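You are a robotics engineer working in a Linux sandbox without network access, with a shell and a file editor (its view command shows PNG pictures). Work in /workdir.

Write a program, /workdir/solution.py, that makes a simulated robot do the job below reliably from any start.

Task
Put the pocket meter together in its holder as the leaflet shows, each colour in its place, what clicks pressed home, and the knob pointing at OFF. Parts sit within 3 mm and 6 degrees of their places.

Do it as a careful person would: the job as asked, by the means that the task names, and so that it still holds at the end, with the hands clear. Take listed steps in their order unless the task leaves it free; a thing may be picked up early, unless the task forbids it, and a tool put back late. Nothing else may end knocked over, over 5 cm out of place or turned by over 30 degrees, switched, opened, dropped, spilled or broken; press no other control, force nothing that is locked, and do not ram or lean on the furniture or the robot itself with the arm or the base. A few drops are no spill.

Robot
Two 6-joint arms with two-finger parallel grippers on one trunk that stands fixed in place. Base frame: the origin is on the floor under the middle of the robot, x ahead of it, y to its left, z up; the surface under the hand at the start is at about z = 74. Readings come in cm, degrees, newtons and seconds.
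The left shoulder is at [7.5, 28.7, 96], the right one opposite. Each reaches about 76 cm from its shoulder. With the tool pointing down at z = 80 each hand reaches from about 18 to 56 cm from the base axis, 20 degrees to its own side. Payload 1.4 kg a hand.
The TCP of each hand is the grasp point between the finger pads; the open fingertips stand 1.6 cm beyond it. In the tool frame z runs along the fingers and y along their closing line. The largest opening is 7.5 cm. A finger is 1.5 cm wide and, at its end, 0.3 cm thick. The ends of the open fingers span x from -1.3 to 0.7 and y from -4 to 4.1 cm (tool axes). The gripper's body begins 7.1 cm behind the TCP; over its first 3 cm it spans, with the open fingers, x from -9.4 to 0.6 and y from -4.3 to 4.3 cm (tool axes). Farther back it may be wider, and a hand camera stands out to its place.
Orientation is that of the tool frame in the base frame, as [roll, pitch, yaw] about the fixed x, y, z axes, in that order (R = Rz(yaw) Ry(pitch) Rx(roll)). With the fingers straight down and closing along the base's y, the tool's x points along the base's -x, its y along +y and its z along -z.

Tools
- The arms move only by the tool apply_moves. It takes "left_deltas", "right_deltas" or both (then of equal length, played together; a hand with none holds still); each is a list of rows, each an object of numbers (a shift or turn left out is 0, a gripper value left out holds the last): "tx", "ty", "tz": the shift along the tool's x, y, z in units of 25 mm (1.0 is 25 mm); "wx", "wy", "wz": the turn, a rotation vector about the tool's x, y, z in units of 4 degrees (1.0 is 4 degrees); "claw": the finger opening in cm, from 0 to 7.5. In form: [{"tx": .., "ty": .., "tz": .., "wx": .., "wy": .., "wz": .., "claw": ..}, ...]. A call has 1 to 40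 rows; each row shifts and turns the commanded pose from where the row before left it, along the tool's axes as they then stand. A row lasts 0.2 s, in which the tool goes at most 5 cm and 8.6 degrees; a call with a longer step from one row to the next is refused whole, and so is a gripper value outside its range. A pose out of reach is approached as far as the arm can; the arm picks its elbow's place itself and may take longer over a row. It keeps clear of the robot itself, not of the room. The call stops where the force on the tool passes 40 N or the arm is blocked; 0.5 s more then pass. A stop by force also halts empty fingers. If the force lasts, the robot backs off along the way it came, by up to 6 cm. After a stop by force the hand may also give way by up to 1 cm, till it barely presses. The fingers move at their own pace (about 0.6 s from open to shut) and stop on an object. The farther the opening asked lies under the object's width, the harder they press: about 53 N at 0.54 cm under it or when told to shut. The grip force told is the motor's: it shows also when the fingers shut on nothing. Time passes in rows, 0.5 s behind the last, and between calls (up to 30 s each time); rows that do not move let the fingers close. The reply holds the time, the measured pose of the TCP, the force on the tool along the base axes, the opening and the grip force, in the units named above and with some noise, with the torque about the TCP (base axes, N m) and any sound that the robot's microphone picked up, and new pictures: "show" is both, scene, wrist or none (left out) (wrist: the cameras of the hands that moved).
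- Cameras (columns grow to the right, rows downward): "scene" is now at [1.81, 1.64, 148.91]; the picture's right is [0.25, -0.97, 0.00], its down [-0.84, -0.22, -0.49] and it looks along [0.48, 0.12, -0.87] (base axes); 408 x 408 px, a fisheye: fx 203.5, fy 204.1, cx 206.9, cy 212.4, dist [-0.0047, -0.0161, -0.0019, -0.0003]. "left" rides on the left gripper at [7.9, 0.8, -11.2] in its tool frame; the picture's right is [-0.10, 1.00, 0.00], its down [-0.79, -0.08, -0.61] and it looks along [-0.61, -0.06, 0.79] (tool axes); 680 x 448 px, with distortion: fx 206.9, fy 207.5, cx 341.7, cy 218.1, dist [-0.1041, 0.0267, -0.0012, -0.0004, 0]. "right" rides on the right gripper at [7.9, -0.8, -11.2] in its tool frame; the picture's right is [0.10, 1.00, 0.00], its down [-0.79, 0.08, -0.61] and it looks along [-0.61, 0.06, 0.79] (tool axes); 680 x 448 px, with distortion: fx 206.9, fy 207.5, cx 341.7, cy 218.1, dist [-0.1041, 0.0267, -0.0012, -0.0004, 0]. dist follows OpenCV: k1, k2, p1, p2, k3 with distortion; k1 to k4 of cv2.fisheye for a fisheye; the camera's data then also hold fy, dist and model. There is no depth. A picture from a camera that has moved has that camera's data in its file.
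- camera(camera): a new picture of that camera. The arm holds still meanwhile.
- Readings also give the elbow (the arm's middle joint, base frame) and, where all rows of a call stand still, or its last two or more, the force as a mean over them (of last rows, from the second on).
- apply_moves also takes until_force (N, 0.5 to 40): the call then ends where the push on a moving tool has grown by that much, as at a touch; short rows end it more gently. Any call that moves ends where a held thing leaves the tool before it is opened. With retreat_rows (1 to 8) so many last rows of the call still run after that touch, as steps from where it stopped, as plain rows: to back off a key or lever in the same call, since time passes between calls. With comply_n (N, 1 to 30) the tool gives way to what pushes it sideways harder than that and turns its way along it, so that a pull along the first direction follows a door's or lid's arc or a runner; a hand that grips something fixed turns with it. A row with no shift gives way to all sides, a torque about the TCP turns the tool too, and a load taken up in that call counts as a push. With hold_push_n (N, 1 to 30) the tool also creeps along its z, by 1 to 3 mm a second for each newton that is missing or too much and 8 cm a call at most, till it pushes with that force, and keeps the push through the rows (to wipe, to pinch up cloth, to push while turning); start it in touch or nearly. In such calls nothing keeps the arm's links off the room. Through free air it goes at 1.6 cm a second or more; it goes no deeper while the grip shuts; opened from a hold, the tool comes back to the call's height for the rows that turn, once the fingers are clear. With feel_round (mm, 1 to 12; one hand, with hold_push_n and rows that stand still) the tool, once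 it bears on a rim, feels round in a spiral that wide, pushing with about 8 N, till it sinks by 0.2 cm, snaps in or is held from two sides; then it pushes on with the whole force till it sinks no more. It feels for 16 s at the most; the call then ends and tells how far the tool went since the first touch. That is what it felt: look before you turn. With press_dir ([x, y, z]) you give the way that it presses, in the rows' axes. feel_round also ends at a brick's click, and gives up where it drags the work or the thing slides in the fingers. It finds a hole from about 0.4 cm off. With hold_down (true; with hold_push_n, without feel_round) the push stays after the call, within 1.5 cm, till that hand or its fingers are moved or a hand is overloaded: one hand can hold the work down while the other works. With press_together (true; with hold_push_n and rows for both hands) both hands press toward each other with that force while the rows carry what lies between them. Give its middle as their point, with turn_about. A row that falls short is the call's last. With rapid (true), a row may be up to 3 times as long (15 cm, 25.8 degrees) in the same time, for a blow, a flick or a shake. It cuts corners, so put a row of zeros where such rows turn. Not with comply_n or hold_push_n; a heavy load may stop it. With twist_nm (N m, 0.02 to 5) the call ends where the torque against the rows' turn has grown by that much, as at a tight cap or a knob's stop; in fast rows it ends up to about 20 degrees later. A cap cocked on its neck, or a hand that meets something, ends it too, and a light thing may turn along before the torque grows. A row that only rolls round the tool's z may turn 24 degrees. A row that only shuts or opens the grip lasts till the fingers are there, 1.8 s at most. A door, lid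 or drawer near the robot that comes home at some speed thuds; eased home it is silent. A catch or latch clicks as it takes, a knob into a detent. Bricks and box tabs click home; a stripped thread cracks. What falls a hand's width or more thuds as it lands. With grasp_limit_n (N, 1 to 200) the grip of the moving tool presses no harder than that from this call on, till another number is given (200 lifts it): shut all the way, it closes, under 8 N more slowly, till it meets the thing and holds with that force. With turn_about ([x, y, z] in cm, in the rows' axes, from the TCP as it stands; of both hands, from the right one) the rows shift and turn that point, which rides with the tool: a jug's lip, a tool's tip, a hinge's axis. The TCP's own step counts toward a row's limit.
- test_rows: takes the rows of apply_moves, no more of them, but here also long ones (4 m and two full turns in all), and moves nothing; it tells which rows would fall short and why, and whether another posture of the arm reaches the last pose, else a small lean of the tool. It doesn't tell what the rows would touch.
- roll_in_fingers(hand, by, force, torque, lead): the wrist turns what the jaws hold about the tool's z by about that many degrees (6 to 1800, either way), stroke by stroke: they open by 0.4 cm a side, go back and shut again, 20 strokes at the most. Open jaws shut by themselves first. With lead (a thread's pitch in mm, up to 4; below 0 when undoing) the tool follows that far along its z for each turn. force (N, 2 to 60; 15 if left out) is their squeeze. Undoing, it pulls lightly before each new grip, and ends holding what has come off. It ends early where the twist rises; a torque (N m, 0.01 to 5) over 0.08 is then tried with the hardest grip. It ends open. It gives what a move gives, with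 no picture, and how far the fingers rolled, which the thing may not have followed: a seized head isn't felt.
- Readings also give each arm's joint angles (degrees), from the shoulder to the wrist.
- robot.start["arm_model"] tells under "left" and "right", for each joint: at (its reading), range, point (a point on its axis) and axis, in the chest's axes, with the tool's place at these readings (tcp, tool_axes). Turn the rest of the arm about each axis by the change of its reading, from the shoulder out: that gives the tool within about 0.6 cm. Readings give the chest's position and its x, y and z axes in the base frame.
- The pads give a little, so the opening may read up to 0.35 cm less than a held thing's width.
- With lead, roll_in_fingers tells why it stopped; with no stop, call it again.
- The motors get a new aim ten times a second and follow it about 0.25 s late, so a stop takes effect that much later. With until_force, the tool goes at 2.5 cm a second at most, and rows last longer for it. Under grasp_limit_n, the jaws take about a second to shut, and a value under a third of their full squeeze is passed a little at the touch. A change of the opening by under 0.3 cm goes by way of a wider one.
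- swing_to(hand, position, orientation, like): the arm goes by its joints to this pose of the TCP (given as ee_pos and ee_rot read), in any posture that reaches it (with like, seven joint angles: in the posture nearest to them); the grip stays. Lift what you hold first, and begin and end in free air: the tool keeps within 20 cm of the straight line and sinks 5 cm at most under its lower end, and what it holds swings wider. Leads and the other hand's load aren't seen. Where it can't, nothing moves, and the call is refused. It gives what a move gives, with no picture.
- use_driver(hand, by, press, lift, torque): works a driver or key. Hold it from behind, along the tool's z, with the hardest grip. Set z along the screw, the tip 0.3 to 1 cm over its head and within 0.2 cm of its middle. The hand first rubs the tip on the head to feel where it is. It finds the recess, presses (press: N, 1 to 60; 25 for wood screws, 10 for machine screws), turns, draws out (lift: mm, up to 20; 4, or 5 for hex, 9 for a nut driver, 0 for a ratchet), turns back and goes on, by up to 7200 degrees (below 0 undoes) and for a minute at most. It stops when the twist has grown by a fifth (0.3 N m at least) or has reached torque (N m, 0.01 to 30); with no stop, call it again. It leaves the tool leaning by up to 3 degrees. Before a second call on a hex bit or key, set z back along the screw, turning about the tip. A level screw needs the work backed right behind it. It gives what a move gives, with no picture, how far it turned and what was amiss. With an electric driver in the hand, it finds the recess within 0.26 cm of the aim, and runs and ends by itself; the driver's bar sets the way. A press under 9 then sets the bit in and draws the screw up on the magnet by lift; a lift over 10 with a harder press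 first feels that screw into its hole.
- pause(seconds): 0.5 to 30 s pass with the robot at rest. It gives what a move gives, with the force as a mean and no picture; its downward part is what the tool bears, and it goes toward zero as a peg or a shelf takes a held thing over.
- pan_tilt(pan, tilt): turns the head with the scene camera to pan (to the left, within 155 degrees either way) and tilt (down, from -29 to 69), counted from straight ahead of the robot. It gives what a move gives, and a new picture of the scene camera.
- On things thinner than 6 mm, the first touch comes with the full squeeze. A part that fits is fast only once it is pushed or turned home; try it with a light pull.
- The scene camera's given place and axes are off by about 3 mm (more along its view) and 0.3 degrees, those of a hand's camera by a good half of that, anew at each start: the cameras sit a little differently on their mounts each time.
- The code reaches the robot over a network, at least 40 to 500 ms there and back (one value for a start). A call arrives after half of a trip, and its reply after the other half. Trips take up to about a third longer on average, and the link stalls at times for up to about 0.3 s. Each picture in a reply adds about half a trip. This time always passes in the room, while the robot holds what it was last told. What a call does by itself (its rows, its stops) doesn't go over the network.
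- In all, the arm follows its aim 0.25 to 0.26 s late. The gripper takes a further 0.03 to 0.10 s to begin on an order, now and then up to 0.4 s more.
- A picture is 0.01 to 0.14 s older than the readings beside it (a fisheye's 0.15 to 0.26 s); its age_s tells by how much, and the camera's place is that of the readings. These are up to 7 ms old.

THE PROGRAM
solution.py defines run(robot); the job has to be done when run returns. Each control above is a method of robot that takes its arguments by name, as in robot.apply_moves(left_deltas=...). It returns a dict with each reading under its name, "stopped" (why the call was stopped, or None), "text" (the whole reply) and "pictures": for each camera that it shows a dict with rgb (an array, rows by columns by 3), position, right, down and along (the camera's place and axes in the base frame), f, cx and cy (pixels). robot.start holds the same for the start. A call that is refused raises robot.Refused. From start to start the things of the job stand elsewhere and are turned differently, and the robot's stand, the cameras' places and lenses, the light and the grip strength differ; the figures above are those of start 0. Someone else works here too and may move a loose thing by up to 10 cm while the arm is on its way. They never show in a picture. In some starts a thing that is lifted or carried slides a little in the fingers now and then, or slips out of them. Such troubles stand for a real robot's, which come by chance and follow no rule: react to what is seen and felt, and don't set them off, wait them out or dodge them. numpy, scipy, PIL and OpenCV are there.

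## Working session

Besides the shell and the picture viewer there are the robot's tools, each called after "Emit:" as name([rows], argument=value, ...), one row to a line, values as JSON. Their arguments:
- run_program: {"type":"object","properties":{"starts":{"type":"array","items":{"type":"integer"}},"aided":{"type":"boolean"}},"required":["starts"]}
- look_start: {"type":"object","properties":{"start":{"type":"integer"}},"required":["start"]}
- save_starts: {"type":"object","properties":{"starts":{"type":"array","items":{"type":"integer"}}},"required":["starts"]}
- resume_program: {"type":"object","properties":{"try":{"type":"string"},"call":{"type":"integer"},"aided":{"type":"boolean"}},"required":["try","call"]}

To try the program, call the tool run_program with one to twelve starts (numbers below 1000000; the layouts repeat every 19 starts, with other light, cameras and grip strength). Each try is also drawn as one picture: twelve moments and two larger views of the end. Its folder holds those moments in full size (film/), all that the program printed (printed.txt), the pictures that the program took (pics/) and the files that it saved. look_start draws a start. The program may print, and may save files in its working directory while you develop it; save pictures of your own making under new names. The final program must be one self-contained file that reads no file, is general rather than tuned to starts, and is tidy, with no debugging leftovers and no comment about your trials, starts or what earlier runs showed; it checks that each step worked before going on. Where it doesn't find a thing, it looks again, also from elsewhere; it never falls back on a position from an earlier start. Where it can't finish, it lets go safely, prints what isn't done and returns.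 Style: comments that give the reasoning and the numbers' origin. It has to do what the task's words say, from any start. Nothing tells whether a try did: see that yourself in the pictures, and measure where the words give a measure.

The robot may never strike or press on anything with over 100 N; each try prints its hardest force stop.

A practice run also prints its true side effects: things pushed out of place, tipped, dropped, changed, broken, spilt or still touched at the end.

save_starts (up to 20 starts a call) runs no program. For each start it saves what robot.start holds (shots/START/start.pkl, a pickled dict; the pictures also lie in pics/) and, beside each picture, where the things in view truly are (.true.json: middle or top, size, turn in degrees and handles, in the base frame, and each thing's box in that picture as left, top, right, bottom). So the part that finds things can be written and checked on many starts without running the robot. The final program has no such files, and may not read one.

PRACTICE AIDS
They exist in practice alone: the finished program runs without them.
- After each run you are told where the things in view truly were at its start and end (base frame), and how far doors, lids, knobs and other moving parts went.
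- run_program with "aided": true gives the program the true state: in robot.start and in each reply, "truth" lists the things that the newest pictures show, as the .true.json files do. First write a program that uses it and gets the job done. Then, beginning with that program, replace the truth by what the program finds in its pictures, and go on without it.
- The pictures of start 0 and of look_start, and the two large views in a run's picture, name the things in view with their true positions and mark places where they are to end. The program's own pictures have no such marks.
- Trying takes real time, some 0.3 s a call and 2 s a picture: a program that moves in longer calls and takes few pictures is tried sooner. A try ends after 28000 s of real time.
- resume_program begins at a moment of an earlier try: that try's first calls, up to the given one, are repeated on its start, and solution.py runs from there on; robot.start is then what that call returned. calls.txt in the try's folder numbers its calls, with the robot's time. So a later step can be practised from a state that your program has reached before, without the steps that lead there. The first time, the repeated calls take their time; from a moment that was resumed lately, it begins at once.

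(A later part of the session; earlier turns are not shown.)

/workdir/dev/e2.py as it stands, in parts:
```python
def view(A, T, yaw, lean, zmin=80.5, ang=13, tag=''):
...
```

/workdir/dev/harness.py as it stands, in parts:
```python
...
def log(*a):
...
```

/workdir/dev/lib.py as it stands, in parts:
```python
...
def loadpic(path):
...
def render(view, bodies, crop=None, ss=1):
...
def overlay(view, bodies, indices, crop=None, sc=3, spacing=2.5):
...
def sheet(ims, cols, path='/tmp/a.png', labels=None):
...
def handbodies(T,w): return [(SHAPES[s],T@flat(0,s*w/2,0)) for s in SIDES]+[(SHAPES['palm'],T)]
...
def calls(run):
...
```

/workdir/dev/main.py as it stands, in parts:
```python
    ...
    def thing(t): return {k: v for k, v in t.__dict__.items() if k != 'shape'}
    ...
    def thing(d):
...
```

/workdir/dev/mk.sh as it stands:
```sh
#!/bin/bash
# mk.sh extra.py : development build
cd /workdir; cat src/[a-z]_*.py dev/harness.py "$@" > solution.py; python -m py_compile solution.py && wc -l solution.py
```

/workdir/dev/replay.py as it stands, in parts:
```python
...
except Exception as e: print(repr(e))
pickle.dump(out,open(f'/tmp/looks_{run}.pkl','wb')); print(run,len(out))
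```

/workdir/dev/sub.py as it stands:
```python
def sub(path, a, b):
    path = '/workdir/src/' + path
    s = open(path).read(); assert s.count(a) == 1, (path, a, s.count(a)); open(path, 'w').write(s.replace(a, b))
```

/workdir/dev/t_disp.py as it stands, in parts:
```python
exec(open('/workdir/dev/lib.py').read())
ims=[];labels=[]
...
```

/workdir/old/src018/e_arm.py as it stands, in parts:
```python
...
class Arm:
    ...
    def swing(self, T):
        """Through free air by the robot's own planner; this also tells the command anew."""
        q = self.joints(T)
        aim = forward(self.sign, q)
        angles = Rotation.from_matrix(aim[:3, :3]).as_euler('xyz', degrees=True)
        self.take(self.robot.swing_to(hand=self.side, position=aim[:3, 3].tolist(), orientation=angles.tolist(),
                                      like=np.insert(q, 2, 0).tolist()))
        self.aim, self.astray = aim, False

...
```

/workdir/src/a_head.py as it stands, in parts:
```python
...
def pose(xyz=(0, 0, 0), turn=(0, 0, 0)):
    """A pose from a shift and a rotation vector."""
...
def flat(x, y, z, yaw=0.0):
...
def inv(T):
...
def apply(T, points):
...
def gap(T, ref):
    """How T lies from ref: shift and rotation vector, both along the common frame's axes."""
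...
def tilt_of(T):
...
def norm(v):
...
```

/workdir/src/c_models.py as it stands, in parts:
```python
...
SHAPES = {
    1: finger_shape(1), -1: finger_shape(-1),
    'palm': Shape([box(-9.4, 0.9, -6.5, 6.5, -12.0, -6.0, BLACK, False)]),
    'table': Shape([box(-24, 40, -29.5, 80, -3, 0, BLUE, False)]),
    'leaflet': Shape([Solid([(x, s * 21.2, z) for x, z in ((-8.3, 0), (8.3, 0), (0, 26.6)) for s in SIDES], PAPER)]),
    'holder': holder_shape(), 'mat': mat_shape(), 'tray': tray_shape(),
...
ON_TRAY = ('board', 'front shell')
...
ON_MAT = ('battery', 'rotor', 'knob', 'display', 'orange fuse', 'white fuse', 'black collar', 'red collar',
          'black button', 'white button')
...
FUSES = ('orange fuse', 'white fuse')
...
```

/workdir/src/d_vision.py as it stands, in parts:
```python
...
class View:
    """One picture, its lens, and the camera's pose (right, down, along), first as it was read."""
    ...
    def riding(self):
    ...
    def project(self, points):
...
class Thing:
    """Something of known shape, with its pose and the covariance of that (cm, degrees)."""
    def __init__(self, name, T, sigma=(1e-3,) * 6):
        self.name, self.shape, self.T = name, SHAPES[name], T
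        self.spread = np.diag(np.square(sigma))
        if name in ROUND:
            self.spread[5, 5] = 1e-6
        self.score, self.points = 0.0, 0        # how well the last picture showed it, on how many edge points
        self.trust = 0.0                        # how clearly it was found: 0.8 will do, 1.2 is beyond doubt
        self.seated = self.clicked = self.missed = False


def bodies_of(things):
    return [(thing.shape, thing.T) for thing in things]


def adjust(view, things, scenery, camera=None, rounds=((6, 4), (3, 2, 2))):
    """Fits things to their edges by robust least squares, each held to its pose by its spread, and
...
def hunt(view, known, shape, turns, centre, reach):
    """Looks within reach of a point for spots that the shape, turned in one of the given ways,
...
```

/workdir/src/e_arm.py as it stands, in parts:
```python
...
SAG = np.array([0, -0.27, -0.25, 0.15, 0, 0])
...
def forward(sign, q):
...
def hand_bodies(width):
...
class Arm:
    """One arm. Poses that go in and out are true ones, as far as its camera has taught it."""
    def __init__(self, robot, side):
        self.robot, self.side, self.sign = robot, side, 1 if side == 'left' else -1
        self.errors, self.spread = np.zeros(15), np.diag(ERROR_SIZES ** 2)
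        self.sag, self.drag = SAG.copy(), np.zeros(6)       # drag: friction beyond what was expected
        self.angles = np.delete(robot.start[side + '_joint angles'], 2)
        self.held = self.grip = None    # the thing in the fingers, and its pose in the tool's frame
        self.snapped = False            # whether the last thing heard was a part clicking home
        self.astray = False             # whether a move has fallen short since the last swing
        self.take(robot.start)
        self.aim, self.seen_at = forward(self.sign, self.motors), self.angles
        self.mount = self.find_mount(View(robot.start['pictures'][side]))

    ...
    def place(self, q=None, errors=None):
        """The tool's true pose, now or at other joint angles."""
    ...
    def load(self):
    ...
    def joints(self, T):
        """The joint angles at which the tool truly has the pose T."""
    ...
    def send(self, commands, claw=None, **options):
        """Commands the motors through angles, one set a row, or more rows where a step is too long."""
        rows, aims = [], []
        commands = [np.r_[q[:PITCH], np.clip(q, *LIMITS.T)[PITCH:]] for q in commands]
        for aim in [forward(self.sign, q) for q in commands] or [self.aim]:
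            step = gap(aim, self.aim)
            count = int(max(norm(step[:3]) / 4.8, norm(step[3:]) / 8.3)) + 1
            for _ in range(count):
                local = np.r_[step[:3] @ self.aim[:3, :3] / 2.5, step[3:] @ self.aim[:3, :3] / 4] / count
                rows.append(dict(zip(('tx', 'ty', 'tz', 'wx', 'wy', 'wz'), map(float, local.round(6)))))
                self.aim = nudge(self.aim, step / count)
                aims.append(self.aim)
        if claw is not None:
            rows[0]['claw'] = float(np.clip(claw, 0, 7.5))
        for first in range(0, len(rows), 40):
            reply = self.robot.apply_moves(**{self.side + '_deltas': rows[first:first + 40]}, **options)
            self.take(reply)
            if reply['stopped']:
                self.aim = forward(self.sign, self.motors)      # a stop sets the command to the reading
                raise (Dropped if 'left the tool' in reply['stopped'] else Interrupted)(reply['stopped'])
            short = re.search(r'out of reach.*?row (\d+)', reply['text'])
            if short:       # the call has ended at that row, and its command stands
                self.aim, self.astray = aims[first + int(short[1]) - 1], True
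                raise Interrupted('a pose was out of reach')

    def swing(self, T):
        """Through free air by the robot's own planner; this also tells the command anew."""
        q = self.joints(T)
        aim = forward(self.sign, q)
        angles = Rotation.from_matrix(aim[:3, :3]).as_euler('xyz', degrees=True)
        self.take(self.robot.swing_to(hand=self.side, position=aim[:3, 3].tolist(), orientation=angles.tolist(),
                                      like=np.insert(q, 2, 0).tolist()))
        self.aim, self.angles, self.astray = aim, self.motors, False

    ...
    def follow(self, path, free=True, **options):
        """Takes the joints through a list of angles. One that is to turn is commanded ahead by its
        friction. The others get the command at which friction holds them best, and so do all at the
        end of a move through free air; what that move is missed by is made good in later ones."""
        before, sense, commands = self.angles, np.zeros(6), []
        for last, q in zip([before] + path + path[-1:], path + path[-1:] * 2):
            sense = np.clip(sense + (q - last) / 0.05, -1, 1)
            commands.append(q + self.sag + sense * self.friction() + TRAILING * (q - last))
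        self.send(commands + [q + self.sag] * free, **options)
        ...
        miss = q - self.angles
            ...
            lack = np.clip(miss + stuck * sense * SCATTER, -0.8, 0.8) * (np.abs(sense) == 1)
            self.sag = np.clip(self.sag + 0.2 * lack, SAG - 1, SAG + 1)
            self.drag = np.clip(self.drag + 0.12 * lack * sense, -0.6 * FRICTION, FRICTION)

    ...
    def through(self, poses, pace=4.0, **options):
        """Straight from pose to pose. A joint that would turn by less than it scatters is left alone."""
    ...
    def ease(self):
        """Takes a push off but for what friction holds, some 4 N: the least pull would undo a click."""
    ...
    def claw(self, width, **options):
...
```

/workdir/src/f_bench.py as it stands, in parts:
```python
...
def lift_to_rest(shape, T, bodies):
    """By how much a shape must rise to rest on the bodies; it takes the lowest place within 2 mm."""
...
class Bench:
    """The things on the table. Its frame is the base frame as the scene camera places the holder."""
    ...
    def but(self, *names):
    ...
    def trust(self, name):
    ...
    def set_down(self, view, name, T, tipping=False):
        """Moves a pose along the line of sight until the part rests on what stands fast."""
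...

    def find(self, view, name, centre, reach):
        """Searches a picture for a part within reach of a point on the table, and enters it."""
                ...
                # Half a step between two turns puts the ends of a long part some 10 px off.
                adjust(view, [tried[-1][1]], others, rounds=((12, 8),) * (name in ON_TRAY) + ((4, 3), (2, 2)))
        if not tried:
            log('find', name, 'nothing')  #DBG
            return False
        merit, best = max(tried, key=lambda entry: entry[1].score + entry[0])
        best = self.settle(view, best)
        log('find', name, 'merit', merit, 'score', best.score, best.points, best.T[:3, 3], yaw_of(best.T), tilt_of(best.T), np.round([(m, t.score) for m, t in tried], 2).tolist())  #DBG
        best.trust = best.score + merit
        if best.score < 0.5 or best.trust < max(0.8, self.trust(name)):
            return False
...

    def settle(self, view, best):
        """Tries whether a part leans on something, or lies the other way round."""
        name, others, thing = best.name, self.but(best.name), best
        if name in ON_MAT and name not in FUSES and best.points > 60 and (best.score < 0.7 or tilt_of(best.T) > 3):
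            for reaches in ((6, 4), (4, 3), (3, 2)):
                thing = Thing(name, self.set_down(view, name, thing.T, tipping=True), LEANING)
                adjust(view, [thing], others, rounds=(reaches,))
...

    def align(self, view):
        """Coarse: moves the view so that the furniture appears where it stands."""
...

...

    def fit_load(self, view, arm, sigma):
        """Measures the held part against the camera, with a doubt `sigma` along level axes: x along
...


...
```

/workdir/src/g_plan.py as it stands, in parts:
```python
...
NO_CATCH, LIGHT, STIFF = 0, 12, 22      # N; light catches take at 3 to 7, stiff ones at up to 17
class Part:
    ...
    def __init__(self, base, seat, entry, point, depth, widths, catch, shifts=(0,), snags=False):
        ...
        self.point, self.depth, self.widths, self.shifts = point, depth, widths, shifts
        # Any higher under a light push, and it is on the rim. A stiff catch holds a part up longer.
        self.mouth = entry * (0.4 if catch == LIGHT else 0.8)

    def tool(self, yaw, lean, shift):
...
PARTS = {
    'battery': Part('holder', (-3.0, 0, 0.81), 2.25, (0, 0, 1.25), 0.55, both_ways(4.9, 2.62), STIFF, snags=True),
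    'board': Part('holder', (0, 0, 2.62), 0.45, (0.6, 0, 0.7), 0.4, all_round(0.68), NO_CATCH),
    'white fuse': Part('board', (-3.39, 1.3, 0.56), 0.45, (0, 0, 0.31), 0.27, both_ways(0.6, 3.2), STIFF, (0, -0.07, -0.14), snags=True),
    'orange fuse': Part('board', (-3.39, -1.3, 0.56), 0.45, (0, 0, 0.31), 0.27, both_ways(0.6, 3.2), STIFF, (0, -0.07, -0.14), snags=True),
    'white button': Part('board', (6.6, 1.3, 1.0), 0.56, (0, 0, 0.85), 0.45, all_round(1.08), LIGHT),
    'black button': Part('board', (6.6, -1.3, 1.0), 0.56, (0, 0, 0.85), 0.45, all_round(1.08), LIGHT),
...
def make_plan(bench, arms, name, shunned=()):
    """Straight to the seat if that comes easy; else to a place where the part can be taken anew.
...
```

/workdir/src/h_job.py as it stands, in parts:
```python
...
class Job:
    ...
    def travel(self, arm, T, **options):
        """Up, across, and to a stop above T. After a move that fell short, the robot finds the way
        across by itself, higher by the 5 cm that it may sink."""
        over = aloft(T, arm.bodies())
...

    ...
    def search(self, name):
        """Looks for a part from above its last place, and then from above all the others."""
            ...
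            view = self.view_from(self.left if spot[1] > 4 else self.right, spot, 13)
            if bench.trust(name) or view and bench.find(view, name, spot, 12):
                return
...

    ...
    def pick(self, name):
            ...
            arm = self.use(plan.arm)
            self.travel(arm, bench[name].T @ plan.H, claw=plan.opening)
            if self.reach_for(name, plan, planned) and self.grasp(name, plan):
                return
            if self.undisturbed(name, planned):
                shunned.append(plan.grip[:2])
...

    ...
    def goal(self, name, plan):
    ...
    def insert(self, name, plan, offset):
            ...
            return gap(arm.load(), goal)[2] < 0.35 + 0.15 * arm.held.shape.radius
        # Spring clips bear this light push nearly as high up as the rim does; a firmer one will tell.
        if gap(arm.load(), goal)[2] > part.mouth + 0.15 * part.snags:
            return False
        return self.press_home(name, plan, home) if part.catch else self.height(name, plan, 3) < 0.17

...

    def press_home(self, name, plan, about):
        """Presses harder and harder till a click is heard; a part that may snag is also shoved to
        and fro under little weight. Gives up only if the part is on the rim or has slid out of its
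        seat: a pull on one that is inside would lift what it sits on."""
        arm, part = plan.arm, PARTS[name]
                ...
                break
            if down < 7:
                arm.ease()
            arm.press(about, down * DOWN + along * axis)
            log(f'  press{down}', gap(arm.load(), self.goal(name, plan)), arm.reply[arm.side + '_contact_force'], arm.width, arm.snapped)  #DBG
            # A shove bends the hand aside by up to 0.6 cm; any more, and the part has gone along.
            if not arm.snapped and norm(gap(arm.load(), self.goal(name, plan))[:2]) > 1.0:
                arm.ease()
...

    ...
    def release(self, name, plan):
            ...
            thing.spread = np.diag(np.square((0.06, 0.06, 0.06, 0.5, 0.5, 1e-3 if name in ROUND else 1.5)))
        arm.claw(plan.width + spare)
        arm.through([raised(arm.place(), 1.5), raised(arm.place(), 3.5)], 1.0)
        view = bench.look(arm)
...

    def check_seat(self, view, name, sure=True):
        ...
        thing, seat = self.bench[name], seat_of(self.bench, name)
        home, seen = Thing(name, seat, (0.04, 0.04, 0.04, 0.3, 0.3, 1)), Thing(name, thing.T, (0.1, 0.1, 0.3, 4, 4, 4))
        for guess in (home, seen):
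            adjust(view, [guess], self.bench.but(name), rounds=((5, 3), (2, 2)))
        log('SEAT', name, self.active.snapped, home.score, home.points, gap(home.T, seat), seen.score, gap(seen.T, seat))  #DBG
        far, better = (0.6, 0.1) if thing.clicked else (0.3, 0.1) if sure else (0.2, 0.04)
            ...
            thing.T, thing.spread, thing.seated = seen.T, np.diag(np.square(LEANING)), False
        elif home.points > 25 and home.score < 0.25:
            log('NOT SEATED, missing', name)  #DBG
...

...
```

```bash
cd /workdir && export OMP_NUM_THREADS=1 OPENBLAS_NUM_THREADS=1; python - <<'E'
exec(open('/workdir/dev/lib.py').read())
L=pickle.load(open('/tmp/looks_032_start216.pkl','rb'))
ims=[]
for n in (151,):
    d=L[n]; v=View(dict(d['pic'],rgb=d['rgb'])); v.T=d['T']
    th=[Thing(k,T) for k,(T,s) in d['things'].items()]
    b=bodies_of(th)+handbodies(v.T@inv(d['mount']),d['width'])
    names=[t.name for t in th]
    c=v.project(apply(d['things']['white button'][0],(0,0,.7))).astype(int); crop=(c[0]-40,c[1]-40,c[0]+40,c[1]+40)
    ims+=[overlay(v,b,[],crop,5),overlay(v,b,[names.index('white button')],crop,5),cv2.resize(render(v,b,crop,2),(400,400))[::-1,::-1]]
sheet(ims,3)
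E
cat runs/0{28,29,30,31,32}*/log.txt | grep -E '\] find .* merit' | sed -E 's/.*\] find (.*) merit (\S+) score (\S+) (\S+) .*/\1,\2,\3,\4/' | awk -F, '$3>=0.5 && $2+$3>=0.8 && ($4<55 || $2<0.3)' | sort | uniq -c | head -50
```

```text
      1 black button,0.44,0.98,38
      1 black button,0.6,0.95,44
      1 black button,0.62,0.91,42
      1 black button,0.62,0.97,42
      1 black button,0.7,0.86,42
      1 black button,0.73,0.89,40
      1 black button,0.76,0.96,43
      1 black button,0.81,0.94,42
      1 black button,0.81,0.95,42
      1 black button,0.82,0.92,39
      1 black button,0.82,0.95,43
      1 black button,0.83,0.91,40
      1 black button,0.84,0.95,42
      1 black button,0.85,0.94,38
      1 black button,0.88,0.7,34
      1 black button,0.89,0.77,34
      1 black button,0.89,0.78,39
      1 black button,0.91,0.96,42
      1 black button,0.95,0.89,35
      1 black button,0.97,0.93,41
      1 black button,0.98,0.91,34
      1 black button,0.99,0.93,34
      1 black button,1.0,0.89,39
      1 black button,1.01,0.95,39
      1 black button,1.02,0.92,35
      1 black button,1.1,0.95,37
      1 display,0.2,0.6,209
      1 display,0.23,0.62,201
      1 display,0.23,0.63,200
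      1 display,0.24,0.63,176
      1 display,0.25,0.57,231
      1 display,0.25,0.62,177
      1 display,0.25,0.74,161
      1 display,0.26,0.56,172
      1 display,0.26,0.59,177
      1 display,0.27,0.64,115
      1 display,0.27,0.73,183
      1 display,0.28,0.63,184
      1 display,0.28,0.66,182
      1 display,0.28,0.75,183
      1 display,0.29,0.51,178
      1 display,0.29,0.56,229
      1 display,0.29,0.6,184
      1 display,0.29,0.69,199
      1 orange fuse,0.11,0.98,9
      1 orange fuse,0.2,0.92,20
      1 orange fuse,0.2,0.96,10
      1 orange fuse,0.21,0.86,13
      1 orange fuse,0.21,0.95,16
      1 orange fuse,0.21,0.98,14
```

View /tmp/a.png

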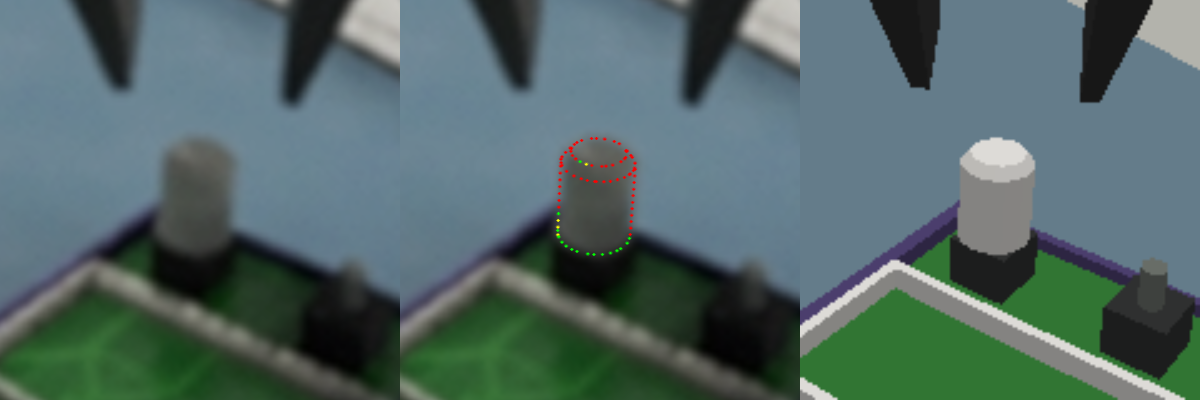

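```bash
cd /workdir && python - <<'E'
import glob,re,collections,numpy as np
R=collections.defaultdict(list)
for d in glob.glob('runs/02[6-9]*')+glob.glob('runs/03*'):
    for l in open(d+'/log.txt'):
        m=re.search(r'\] find (.*) merit (\S+) score (\S+) (\d+)',l)
        if m and float(m[3])>=.5 and float(m[2])+float(m[3])>=.8: R[m[1]].append((round(float(m[2])+float(m[3]),2),float(m[2]),int(m[4]),d[5:].replace('_start','/')))
for k,v in R.items():
    print(k,len(v),'pts',np.percentile([x[2] for x in v],[0,10,50]),[x for x in sorted(v) if x[2]>24][:5])
E
```

```text
board 56 pts [461.  482.5 511. ] [(0.88, 0.36, 512, '029/173'), (0.92, 0.32, 522, '032/214'), (1.01, 0.42, 521, '032/210'), (1.01, 0.44, 484, '026/158'), (1.02, 0.47, 527, '026/158')]
front shell 42 pts [173.  370.1 386.5] [(1.26, 0.38, 486, '032/214'), (1.36, 0.45, 499, '028/164'), (1.5, 0.8, 373, '029/173'), (1.55, 0.63, 364, '028/163'), (1.57, 0.69, 397, '032/214')]
battery 37 pts [163.  171.2 178. ] [(0.96, 0.35, 253, '031/201'), (1.3, 0.53, 205, '027/159'), (1.32, 0.54, 179, '032/218'), (1.32, 0.58, 189, '032/222'), (1.35, 0.58, 179, '027/161')]
rotor 36 pts [115.  115.5 124. ] [(1.68, 0.81, 136, '032/218'), (1.69, 0.81, 133, '032/216'), (1.73, 0.85, 136, '027/161'), (1.74, 0.82, 128, '026/172'), (1.76, 0.86, 117, '030/186')]
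knob 33 pts [108.  127.6 134. ] [(1.18, 0.53, 131, '032/216'), (1.21, 0.53, 133, '032/209'), (1.26, 0.57, 135, '029/185'), (1.29, 0.56, 134, '031/193'), (1.35, 0.55, 134, '026/158')]
display 76 pts [ 76.  130.  173.5] [(0.8, 0.2, 209, '029/185'), (0.8, 0.29, 178, '032/213'), (0.8, 0.3, 173, '026/172'), (0.81, 0.26, 183, '027/161'), (0.82, 0.25, 231, '032/224')]
orange fuse 56 pts [ 6.  10.5 61. ] [(1.08, 0.35, 40, '032/216'), (1.1, 0.43, 57, '032/218'), (1.12, 0.44, 59, '029/185'), (1.12, 0.45, 58, '032/216'), (1.14, 0.46, 63, '032/216')]
white fuse 38 pts [51. 53. 57.] [(1.07, 0.46, 59, '031/205'), (1.09, 0.5, 57, '030/186'), (1.13, 0.44, 51, '032/218'), (1.17, 0.49, 62, '027/177'), (1.17, 0.55, 60, '029/183')]
black collar 36 pts [58. 66. 71.] [(1.06, 0.41, 77, '032/214'), (1.16, 0.53, 76, '028/163'), (1.28, 0.54, 76, '029/182'), (1.29, 0.53, 78, '031/201'), (1.56, 0.67, 89, '028/163')]
red collar 34 pts [19. 57. 69.] [(1.32, 0.73, 74, '026/172'), (1.38, 0.73, 74, '032/210'), (1.41, 0.73, 66, '032/216'), (1.47, 0.74, 66, '030/186'), (1.47, 0.75, 66, '032/224')]
black button 34 pts [34.  34.3 40. ] [(1.42, 0.44, 38, '032/213'), (1.42, 0.62, 42, '026/172'), (1.46, 0.54, 43, '027/174'), (1.48, 0.51, 44, '026/155'), (1.53, 0.62, 42, '031/198')]
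white button 37 pts [14. 49. 56.] [(0.97, 0.23, 26, '032/216'), (1.14, 0.38, 61, '032/218'), (1.24, 0.32, 76, '031/200'), (1.28, 0.42, 56, '032/213'), (1.28, 0.44, 51, '031/196')]
```

```bash
cd /workdir && cp -r src old/src032 && export OMP_NUM_THREADS=1 OPENBLAS_NUM_THREADS=1; (UPTO=290 python dev/replay.py 032_start224 & UPTO=262 python dev/replay.py 032_start213; wait) | tail -2; cat > dev/t_knob.py <<'E'
exec(open('/workdir/dev/lib.py').read())
import time
ims=[]
for run,ns,at in (('032_start213',(12,14,16,247,249),(35.8,-8.1,74.8)),('032_start224',(269,272,274,276,278),(40.4,-3.8,74.8))):
  L=pickle.load(open(f'/tmp/looks_{run}.pkl','rb'))
  for n in ns:
    d=L[n]; v=View(dict(d['pic'],rgb=d['rgb'])); v.T=d['T']
    v.riders=[(s,inv(d['mount'])@T) for s,T in hand_bodies(d['width'])]
    b=Bench(); b.things={k:Thing(k,T) for k,(T,s) in d['things'].items() if k!='knob'}
    for k,(T,s) in d['things'].items():
        if k!='knob': b[k].seated=s
    t0=time.process_time()
    ok=b.find(v,'knob',np.array(at),6)
    print(run,n,ok,round(time.process_time()-t0,1))
    if ok:
        t=b['knob']; c=v.project(apply(t.T,t.shape.middle)).astype(int); crop=(c[0]-28,c[1]-28,c[0]+28,c[1]+28)
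        print('    axis',t.T[:3,2].round(2),'arrow',t.T[:3,0].round(2),apply(t.T,t.shape.middle).round(2))
        ims.append(overlay(v,bodies_of([t]+b.but('knob'))+v.riding(),[0],crop,5))
if ims: sheet(ims,5)
E
python - <<'E'
exec(open('dev/sub.py').read())
sub('f_bench.py','''        name, others, thing = best.name, self.but(best.name), best
        if name in ON_MAT''','''        name, others, thing = best.name, self.but(best.name), best
        if name == 'knob' and best.points > 60 and best.score < 0.65:
            best = thing = max(best, self.toppled(view, best), key=lambda thing: thing.score)
        if name in ON_MAT''')
sub('f_bench.py','''    def align(self, view):''','''    def toppled(self, view, knob):
        """Outside its ring the knob may tip any way from its stem onto its skirt, which is by 30 degrees."""
        others, tried = self.but('knob'), []
        turns = [flat(0, 0, 0, way) @ pose(turn=(0, 30, 0)) @ flat(0, 0, 0, yaw) for way in range(0, 360, 30) for yaw in range(0, 360, 15)]
        for _, T in hunt(view, bodies_of(others), knob.shape, turns, apply(knob.T, knob.shape.middle), 0.8):
            if len(tried) < 10 and all(norm(gap(T, thing.T)[3:]) > 20 for thing in tried):
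                tried.append(Thing('knob', self.set_down(view, 'knob', T), (0.3, 0.3, 0.15, 8, 8, 10)))
                adjust(view, tried[-1:], others, rounds=((6, 4), (4, 3), (2, 2)))
        log('  toppled', [(round(t.score, 2), round(tilt_of(t.T))) for t in tried])  #DBG
        return max(tried, key=lambda thing: thing.score, default=knob)

    def align(self, view):''')
E
python dev/t_knob.py | cut -c1-170
```

```text
Failure('it is nowhere to be seen')
032_start213 81
  toppled [(0.81, 30), (0.75, 28), (0.59, 32), (0.79, 31), (0.55, 31), (0.56, 28), (0.74, 28), (0.72, 34), (0.8, 29), (0.76, 29)]
  tipped knob 0.81 0.8 30.26 [-30.258   0.416  -0.   ] [35.872 -8.251 75.858]
find knob merit 0.56 score 0.8 139 [35.865 -8.801 74.915] 126.68 30.26 [[0.62, 0.3], [0.61, 0.32], [0.58, 0.33], [0.56, 0.28], [0.56, 0.38]]
032_start213 12 True 3.9
    axis [0.01 0.5  0.86] arrow [-0.6   0.69 -0.4 ] [35.87 -8.25 75.86]
  toppled [(0.81, 27), (0.76, 27), (0.79, 26), (0.65, 23), (0.57, 23), (0.58, 29), (0.8, 27), (0.77, 27), (0.73, 26), (0.54, 28)]
  tipped knob 0.81 0.78 29.06 [-29.06    0.104  -0.   ] [35.857 -8.258 75.898]
find knob merit 0.61 score 0.78 117 [35.855 -8.789 74.944] 127.32 29.06 [[0.63, 0.4], [0.63, 0.31], [0.62, 0.42], [0.61, 0.45], [0.6, 0.28]]
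032_start213 14 True 3.6
    axis [0.   0.49 0.87] arrow [-0.61  0.7  -0.39] [35.86 -8.26 75.9 ]
  toppled [(0.81, 30), (0.82, 30), (0.79, 29), (0.48, 30), (0.81, 30), (0.77, 31), (0.55, 31), (0.3, 40), (0.31, 31), (0.42, 26)]
  tipped knob 0.82 0.81 30.14 [-30.07    2.005  -0.   ] [35.836 -8.272 75.898]
find knob merit 0.66 score 0.81 166 [35.799 -8.819 74.953] 125.76 30.14 [[0.66, 0.34], [0.65, 0.31], [0.63, 0.34], [0.62, 0.25], [0.62, 0.25]]
032_start213 16 True 3.9
    axis [0.03 0.5  0.86] arrow [-0.59  0.71 -0.39] [35.84 -8.27 75.9 ]
  toppled [(0.76, 30), (0.7, 30), (0.39, 30), (0.48, 29), (0.53, 32), (0.65, 29), (0.74, 28), (0.7, 29), (0.42, 28), (0.75, 31)]
  tipped knob 0.76 0.76 30.28 [-30.278   0.546   0.   ] [35.846 -8.272 75.883]
find knob merit 0.54 score 0.76 143 [35.836 -8.822 74.94 ] 126.96 30.28 [[0.54, 0.23], [0.54, 0.25], [0.53, 0.24], [0.52, 0.25], [0.5, 0.21]]
032_start213 247 True 4.6
    axis [0.01 0.5  0.86] arrow [-0.6   0.69 -0.4 ] [35.85 -8.27 75.88]
  toppled [(0.5, 44), (0.46, 27), (0.48, 42), (0.36, 29), (0.46, 43), (0.49, 39), (0.49, 35), (0.36, 30), (0.75, 37), (0.79, 30)]
  tipped knob 0.79 0.8 29.52 [-29.449   2.058  -0.   ] [35.818 -8.262 75.871]
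find knob merit 0.41 score 0.87 96 [35.716 -8.799 74.923] 128.26 28.82 [[0.43, 0.28], [0.42, 0.46], [0.41, 0.38], [0.41, 0.47], [0.41, 0.35]]
032_start213 249 True 4.8
    axis [0.07 0.48 0.88] arrow [-0.63  0.7  -0.33] [35.79 -8.28 75.88]
  toppled [(0.82, 30), (0.61, 30), (0.82, 31), (0.37, 43), (0.34, 22), (0.51, 32), (0.81, 30), (0.36, 41), (0.44, 31), (0.47, 34)]
  tipped knob 0.82 0.81 30.71 [-27.019 -14.594  -0.   ] [40.212 -3.728 75.904]
find knob merit 0.66 score 0.81 201 [40.477 -4.218 74.965] -125.81 30.71 [[0.66, 0.33], [0.65, 0.28], [0.64, 0.26], [0.64, 0.27], [0.64, 0.34]]
032_start224 269 True 6.0
    axis [-0.24  0.45  0.86] arrow [-0.61 -0.76  0.22] [40.21 -3.73 75.9 ]
  toppled [(0.81, 31), (0.62, 31), (0.61, 30), (0.52, 28), (0.79, 30), (0.82, 31), (0.47, 31), (0.81, 31), (0.64, 28), (0.46, 30)]
  tipped knob 0.82 0.82 30.4 [-25.648 -16.318  -0.   ] [40.207 -3.754 75.894]
find knob merit 0.61 score 0.82 171 [40.504 -4.22  74.952] -125.18 30.4 [[0.61, 0.38], [0.61, 0.33], [0.6, 0.25], [0.59, 0.28], [0.58, 0.31]]
032_start224 272 True 4.9
    axis [-0.27  0.43  0.86] arrow [-0.6  -0.77  0.19] [40.21 -3.75 75.89]
  toppled [(0.77, 31), (0.58, 30), (0.77, 31), (0.5, 32), (0.77, 31), (0.48, 30), (0.45, 30), (0.41, 32), (0.4, 29), (0.77, 31)]
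  tipped knob 0.77 0.77 30.73 [-26.809 -15.025   0.   ] [40.213 -3.729 75.886]
find knob merit 0.62 score 0.77 178 [40.486 -4.215 74.947] -125.48 30.73 [[0.62, 0.38], [0.61, 0.36], [0.61, 0.31], [0.61, 0.28], [0.59, 0.3]]
032_start224 274 True 4.9
    axis [-0.25  0.45  0.86] arrow [-0.61 -0.76  0.22] [40.21 -3.73 75.89]
  toppled [(0.89, 31), (0.69, 32), (0.89, 31), (0.7, 31), (0.9, 30), (0.89, 31), (0.6, 29), (0.89, 30), (0.5, 30), (0.89, 30)]
  tipped knob 0.9 0.9 30.78 [-26.773 -15.178   0.   ] [40.223 -3.72  75.84 ]
find knob merit 0.63 score 0.9 145 [40.499 -4.206 74.901] -125.9 30.78 [[0.63, 0.33], [0.63, 0.32], [0.62, 0.3], [0.62, 0.28], [0.61, 0.33]]
032_start224 276 True 5.4
    axis [-0.25  0.45  0.86] arrow [-0.62 -0.76  0.21] [40.22 -3.72 75.84]
  toppled [(0.88, 30), (0.67, 29), (0.55, 27), (0.87, 30), (0.6, 27), (0.43, 30), (0.81, 28), (0.49, 28), (0.79, 28), (0.88, 29)]
  tipped knob 0.88 0.82 28.58 [-20.707 -19.698   0.   ] [40.207 -3.734 75.893]
find knob merit 0.72 score 0.82 174 [40.567 -4.113 74.934] -127.11 28.58 [[0.72, 0.49], [0.71, 0.44], [0.71, 0.42], [0.69, 0.51], [0.69, 0.42]]
032_start224 278 True 5.0
    axis [-0.33  0.35  0.88] arrow [-0.62 -0.78  0.08] [40.21 -3.73 75.89]
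```

View /tmp/a.png

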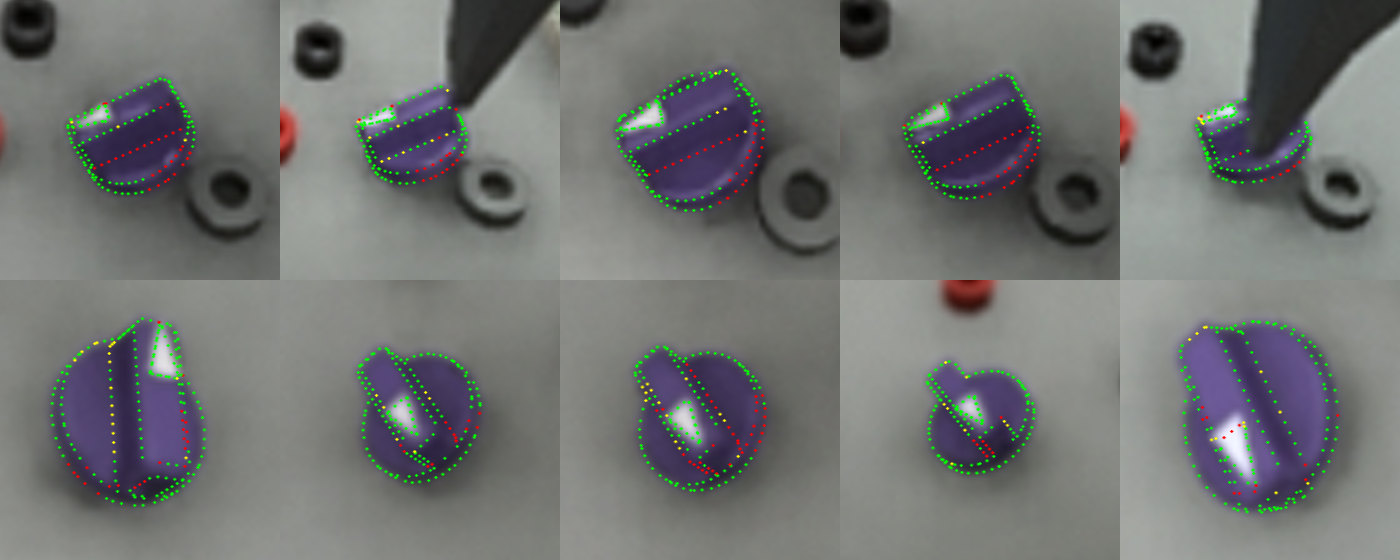

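```bash
cd /workdir && python - <<'E'
exec(open('dev/sub.py').read())
# knob
sub('f_bench.py','''            best = thing = max(best, self.toppled(view, best), key=lambda thing: thing.score)
''','''            best = thing = self.toppled(view, best)
''')
sub('f_bench.py','''        return max(tried, key=lambda thing: thing.score, default=knob)
''','''        return max([thing for thing in tried if thing.score > knob.score + 0.1], key=lambda thing: thing.score, default=knob)
''')
# false finds
sub('f_bench.py','''                adjust(view, [tried[-1][1]], others, rounds=((12, 8),) * (name in ON_TRAY) + ((4, 3), (2, 2)))
''','''                adjust(view, [tried[-1][1]], others, rounds=((12, 8),) * (name in ON_TRAY) + ((4, 3), (2, 2)))
''')
sub('f_bench.py','''key=lambda entry: entry[1].score + entry[0])''','''key=lambda entry: entry[1].proof() + entry[0])''')
sub('f_bench.py','''        best.trust = best.score + merit
        if best.score < 0.5 or''','''        best.trust = best.proof() + merit
        if best.proof() < 0.5 or''')
sub('d_vision.py','''        self.seated = self.clicked = self.missed = False

''','''        self.seated = self.clicked = self.missed = False

    def proof(self):
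        """The score, marked down where much of the thing is hidden: a few edges match anywhere.
        From 15 cm a small part shows 35 points or more for each cm of its radius."""
        return self.score * min(1, self.points / (33 * min(self.shape.radius, 1.5))) ** 2

''')
sub('f_bench.py','''    def find(self, view, name, centre, reach):''','''    def recall(self, view, name):
        """Whether a part that was given up for lost shows at its last place after all."""
        if name not in self.things:
            return False
        thing = Thing(name, self[name].T, (0.2, 0.2, 0.05, 1, 1, 5))
        adjust(view, [thing], self.but(name), rounds=((5, 3), (2, 2)))
        log('recall', name, thing.score, thing.points, gap(thing.T, self[name].T))  #DBG
        if thing.proof() > 0.6:
            thing.trust, self.things[name] = 1.0, thing
        return thing.proof() > 0.6

    def find(self, view, name, centre, reach):''')
sub('h_job.py','''            if bench.trust(name) or view and bench.find(view, name, spot, 12):''','''            if bench.trust(name) or view and (bench.recall(view, name) or bench.find(view, name, spot, 12)):''')
# seat check in shade
sub('h_job.py','''        home, seen = Thing(name, seat, (0.04, 0.04, 0.04, 0.3, 0.3, 1)), Thing(name, thing.T, (0.1, 0.1, 0.3, 4, 4, 4))
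        for guess in (home, seen):
            adjust(view, [guess], self.bench.but(name), rounds=((5, 3), (2, 2)))
''','''        home = self.bench.fit_near_hand(view, name, seat, (0.04, 0.04, 0.04, 0.3, 0.3, 1))
        seen = self.bench.fit_near_hand(view, name, thing.T, (0.1, 0.1, 0.3, 4, 4, 4))
''')
sub('h_job.py','''        elif home.points > 25 and home.score < 0.25:''','''        elif home.points > 25 and home.score < (0.15 if thing.clicked else 0.25):''')
sub('f_bench.py','''    def fit_load(self, view, arm, sigma):''','''    def fit_near_hand(self, view, name, T, sigma):
        """Measures a part that may lie in the hand's shadow, which takes about half of the light."""
        fits = [Thing(name, T, sigma), Thing(name, T, sigma)]
        for thing, view.shade in zip(fits, (lambda points: 0.45, None)):
            adjust(view, [thing], self.but(name), rounds=((5, 3), (2, 2)))
        return fits[0] if fits[0].score > fits[1].score + 0.1 else fits[1]

    def fit_load(self, view, arm, sigma):''')
# command drift
sub('e_arm.py','''                self.aim = forward(self.sign, self.motors)      # a stop sets the command to the reading
''','''                self.aim, self.astray = forward(self.sign, self.motors), True       # a stop sets the command to about the reading
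''')
sub('e_arm.py','''        self.astray = False             # whether a move has fallen short since the last swing''','''        self.astray = False             # whether a move has stopped or fallen short since the last swing''')
sub('e_arm.py','''    def swing(self, T):
        """Through free air by the robot's own planner; this also tells the command anew."""
        q = self.joints(T)
        aim = forward(self.sign, q)
''','''    def swing(self, T):
        """Through free air by the robot's own planner. This also tells the command anew, which rows
        can't: they are steps, and their errors add up by some millimetres in a hundred calls."""
        self.sag = SAG.copy() if self.astray else self.sag
        q = self.joints(T) + self.sag
        aim = forward(self.sign, q)
''')
sub('e_arm.py','''        self.aim, self.angles, self.astray = aim, self.motors, False''','''        self.aim, self.astray = aim, False''')
sub('e_arm.py','''SAG - 1, SAG + 1)''','''SAG - 1.3, SAG + 1.3)''')
sub('h_job.py','''claw=plan.opening)
            if self.reach_for''','''claw=plan.opening)
            with contextlib.suppress(self.robot.Refused):
                arm.swing(arm.place())
            if self.reach_for''')
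sub('h_job.py','''After a move that fell short, the robot finds the way
        across by itself''','''After a move that went wrong, the robot finds the way
        across by itself''')
# fuses
sub('g_plan.py','''(-3.39, 1.3, 0.56)''','''(-3.425, 1.3, 0.56)''')
sub('g_plan.py','''(-3.39, -1.3, 0.56)''','''(-3.425, -1.3, 0.56)''')
E
grep -n "snags\|mouth" src/*.py | cut -c1-170
```

```text
src/g_plan.py:15:    snags: whether it may hang on a rib or an end stop inside its seat"""
src/g_plan.py:17:    def __init__(self, base, seat, entry, point, depth, widths, catch, shifts=(0,), snags=False):
src/g_plan.py:18:        self.base, self.seat, self.entry, self.catch, self.snags = base, pose(seat), entry, catch, snags
src/g_plan.py:21:        self.mouth = entry * (0.4 if catch == LIGHT else 0.8)
src/g_plan.py:42:    'battery': Part('holder', (-3.0, 0, 0.81), 2.25, (0, 0, 1.25), 0.55, both_ways(4.9, 2.62), STIFF, snags=True),
src/g_plan.py:44:    'white fuse': Part('board', (-3.425, 1.3, 0.56), 0.45, (0, 0, 0.31), 0.27, both_ways(0.6, 3.2), STIFF, (0, -0.07, -0.14), snags=True),
src/g_plan.py:45:    'orange fuse': Part('board', (-3.425, -1.3, 0.56), 0.45, (0, 0, 0.31), 0.27, both_ways(0.6, 3.2), STIFF, (0, -0.07, -0.14), snags=True),
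src/g_plan.py:92:    return PARTS[name].catch > 0 and norm(off[:2]) < 0.35 and off[2] < PARTS[name].mouth and norm(off[3:]) < 20
src/h_job.py:187:        """Brings the load to where a turn of the shoulder alone takes it into the mouth of its seat.
src/h_job.py:194:            mouth = pose(offset) @ raised(self.goal(name, plan), plan.target.entry)
src/h_job.py:195:            turns, shifts = arm.turns_to(mouth, arm.grip, heading)
src/h_job.py:197:                arm.through([arm.place(arm.joints(mouth @ inv(arm.grip)) - GAP * ONLY_LIFT)], 2.0)
src/h_job.py:199:                arm.trim(mouth, arm.grip, 0.035 * slack, heading)
src/h_job.py:203:        return arm.turns_to(mouth, arm.grip, 30)[1][PITCH:].max() < 0.2
src/h_job.py:216:        if gap(arm.load(), goal)[2] > part.mouth + 0.15 * part.snags:
src/h_job.py:234:        for down, along in [(7, 0), (12, 0), (17, 0)] + [(3, 6), (17, 1), (3, -6), (17, -1)] * part.snags + [(22, 0)]:
src/h_job.py:245:            if down == 7 and not (arm.snapped or plan.entered) and self.height(name, plan, down) > part.mouth:
```

```bash
cd /workdir && python - <<'E'
exec(open('dev/sub.py').read())
sub('g_plan.py','''        # Any higher under a light push, and it is on the rim. A stiff catch holds a part up longer.
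        self.mouth = entry * (0.4 if catch == LIGHT else 0.8)
''','''        # Any higher under a push, and it is on the rim. A stiff catch holds a part up longer, and
        # spring clips bear a light push nearly as high up as the rim does.
        self.mouth = entry * (0.4 if catch == LIGHT else 0.8)
        self.brim = self.mouth + 0.15 * snags
''')
sub('g_plan.py','''off[2] < PARTS[name].mouth and''','''off[2] < PARTS[name].brim and''')
sub('h_job.py','''        # Spring clips bear this light push nearly as high up as the rim does; a firmer one will tell.
        if gap(arm.load(), goal)[2] > part.mouth + 0.15 * part.snags:
''','''        if gap(arm.load(), goal)[2] > part.brim:
''')
sub('h_job.py','''    def press_home(self, name, plan, about):
        """Presses harder and harder till a click is heard; a part that may snag is also shoved to
        and fro under little weight. Gives up only if the part is on the rim or has slid out of its
        seat: a pull on one that is inside would lift what it sits on."""''','''    def shoves(self, name, plan):
        """Forces (down, along the meter) that free a part from a snag. The battery is rocked off a rib.
        A fuse that was seen with one end up on its stop is held down and slid towards the other end."""
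        if name == 'battery':
            return [(3, 6), (17, 1), (3, -6), (17, -1)]
        x, _, z = (inv(self.bench[PARTS[name].base].T) @ plan.arm.load())[:3, 0]
        if name in FUSES and plan.entered and abs(z) > np.sin(np.radians(3)):
            return [(down, -np.sign(x * z) * along) for force in (7, 10, 13) for down, along in ((8, force), (17, 1))]
        return []

    def press_home(self, name, plan, about):
        """Presses harder and harder till a click is heard. Gives up only if the part is on the rim or
        has slid out of its seat: a pull on one that is inside would lift what it sits on."""''')
sub('h_job.py','''[(3, 6), (17, 1), (3, -6), (17, -1)] * part.snags + [(22, 0)]:''','''self.shoves(name, plan) + [(22, 0)]:''')
sub('h_job.py','''            if down < 7:
                arm.ease()''','''            if abs(along) > 1:
                arm.ease()''')
sub('h_job.py','''            # A shove bends the hand aside by up to 0.6 cm; any more, and the part has gone along.
            if not arm.snapped and norm(gap(arm.load(), self.goal(name, plan))[:2]) > 1.0:''','''            # These forces bend the hand aside by up to a centimetre; any more, and the part has gone along.
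            if not arm.snapped and norm(gap(arm.load(), self.goal(name, plan))[:2]) > 1.0 + 0.05 * abs(along):''')
sub('h_job.py','''        arm.claw(plan.width + spare)
        arm.through([raised''','''        if plan.final and part.base == 'board':     # it has a millimetre of play, and a press drags it
            bench['board'].spread = bench['board'].spread + np.diag(np.square((0.05, 0.03, 0, 0, 0, 0.2)))
        arm.claw(plan.width + spare)
        arm.through([raised''')
E
cat > dev/t_kplan.py <<'E'
exec(open('/workdir/dev/lib.py').read())
import time
L=pickle.load(open('/tmp/looks_032_start213.pkl','rb')); d=L[247]
cs=calls('032_start213')
class R: start=cs[0][3]
for c in ('left','right'): R.start['pictures'][c]=loadpic(f'/workdir/runs/032_start213/pics/000_{c}.png')
arms=[Arm(R,'left'),Arm(R,'right')]
log=lambda *a:None
for xy in ((35.8,-8.3),(32.5,-18),(52.3,-16),(41.6,-3),(52,-4)):
  out=[]
  for way,yaw in ((90,37),(0,0),(0,90),(180,0),(180,90),(270,0),(270,90),(135,45)):
    b=Bench(); b.things={k:Thing(k,T) for k,(T,s) in d['things'].items() if k not in('knob','black collar','red collar')}
    for k in b.things: b[k].seated=d['things'][k][1]
    T=flat(*xy,75)@flat(0,0,0,way)@pose(turn=(0,30,0))@flat(0,0,0,yaw)
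    T=pose((0,0,lift_to_rest(SHAPES['knob'],T,bodies_of(b.but()))))@T
    b.things['knob']=Thing('knob',T)
    try:
        p=make_plan(b,arms,'knob'); out.append(f"{p.info[0][0]}{p.info[1]:.0f}/{p.total:.0f} w{p.width} l{p.info[6]} {'F' if p.final else 'ring' if p.target.entry>0 else 'flat'}")
    except Failure: out.append('NONE')
  print(xy,out)
E
export OMP_NUM_THREADS=1 OPENBLAS_NUM_THREADS=1; time python dev/t_kplan.py 2>&1 | tail -5
```

```text
(35.8, -8.3) ['l2/15 w2.8 l16 ring', 'r0/14 w0.9 l16 ring', 'r1/15 w2.8 l16 ring', 'r2/15 w0.9 l8 ring', 'l1/13 w0.9 l16 ring', 'r3/16 w0.9 l0 ring', 'r3/15 w2.8 l8 ring', 'l1/14 w2.8 l16 ring']
(32.5, -18) ['r2/15 w0.9 l16 ring', 'r0/13 w0.9 l16 ring', 'r1/14 w2.8 l8 ring', 'l2/15 w2.8 l16 ring', 'l1/13 w0.9 l16 ring', 'r1/14 w2.8 l16 ring', 'r1/15 w0.9 l16 ring', 'l3/15 w2.8 l8 ring']
(52.3, -16) ['r2/17 w2.8 l24 ring', 'r6/19 w0.9 l41 ring', 'r6/21 w2.8 l41 ring', 'r1/14 w0.9 l8 ring', 'r0/13 w2.8 l8 ring', 'r1/14 w2.8 l16 ring', 'r1/15 w0.9 l16 ring', 'l2/15 w2.8 l16 ring']
(41.6, -3) ['l1/15 w2.8 l16 ring', 'r3/16 w0.9 l30 ring', 'r3/18 w2.8 l30 ring', 'r2/15 w0.9 l8 ring', 'l1/13 w0.9 l16 ring', 'r3/16 w2.8 l8 ring', 'r1/14 w0.9 l16 ring', 'l2/15 w0.9 l16 ring']
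(52, -4) ['l1/15 w2.8 l16 ring', 'NONE', 'NONE', 'r2/14 w0.9 l8 ring', 'l1/13 w0.9 l16 ring', 'r3/16 w2.8 l8 ring', 'r1/14 w0.9 l16 ring', 'l1/15 w0.9 l16 ring']
real	5m36.403s
user	5m33.397s
sys	0m2.821s
```

```bash
cd /workdir && bash dev/mk.sh dev/main.py && python -c "import ast;ast.parse(open('solution.py').read())" && cat dev/cfg.json
```

```text
1937 solution.py
{}
```

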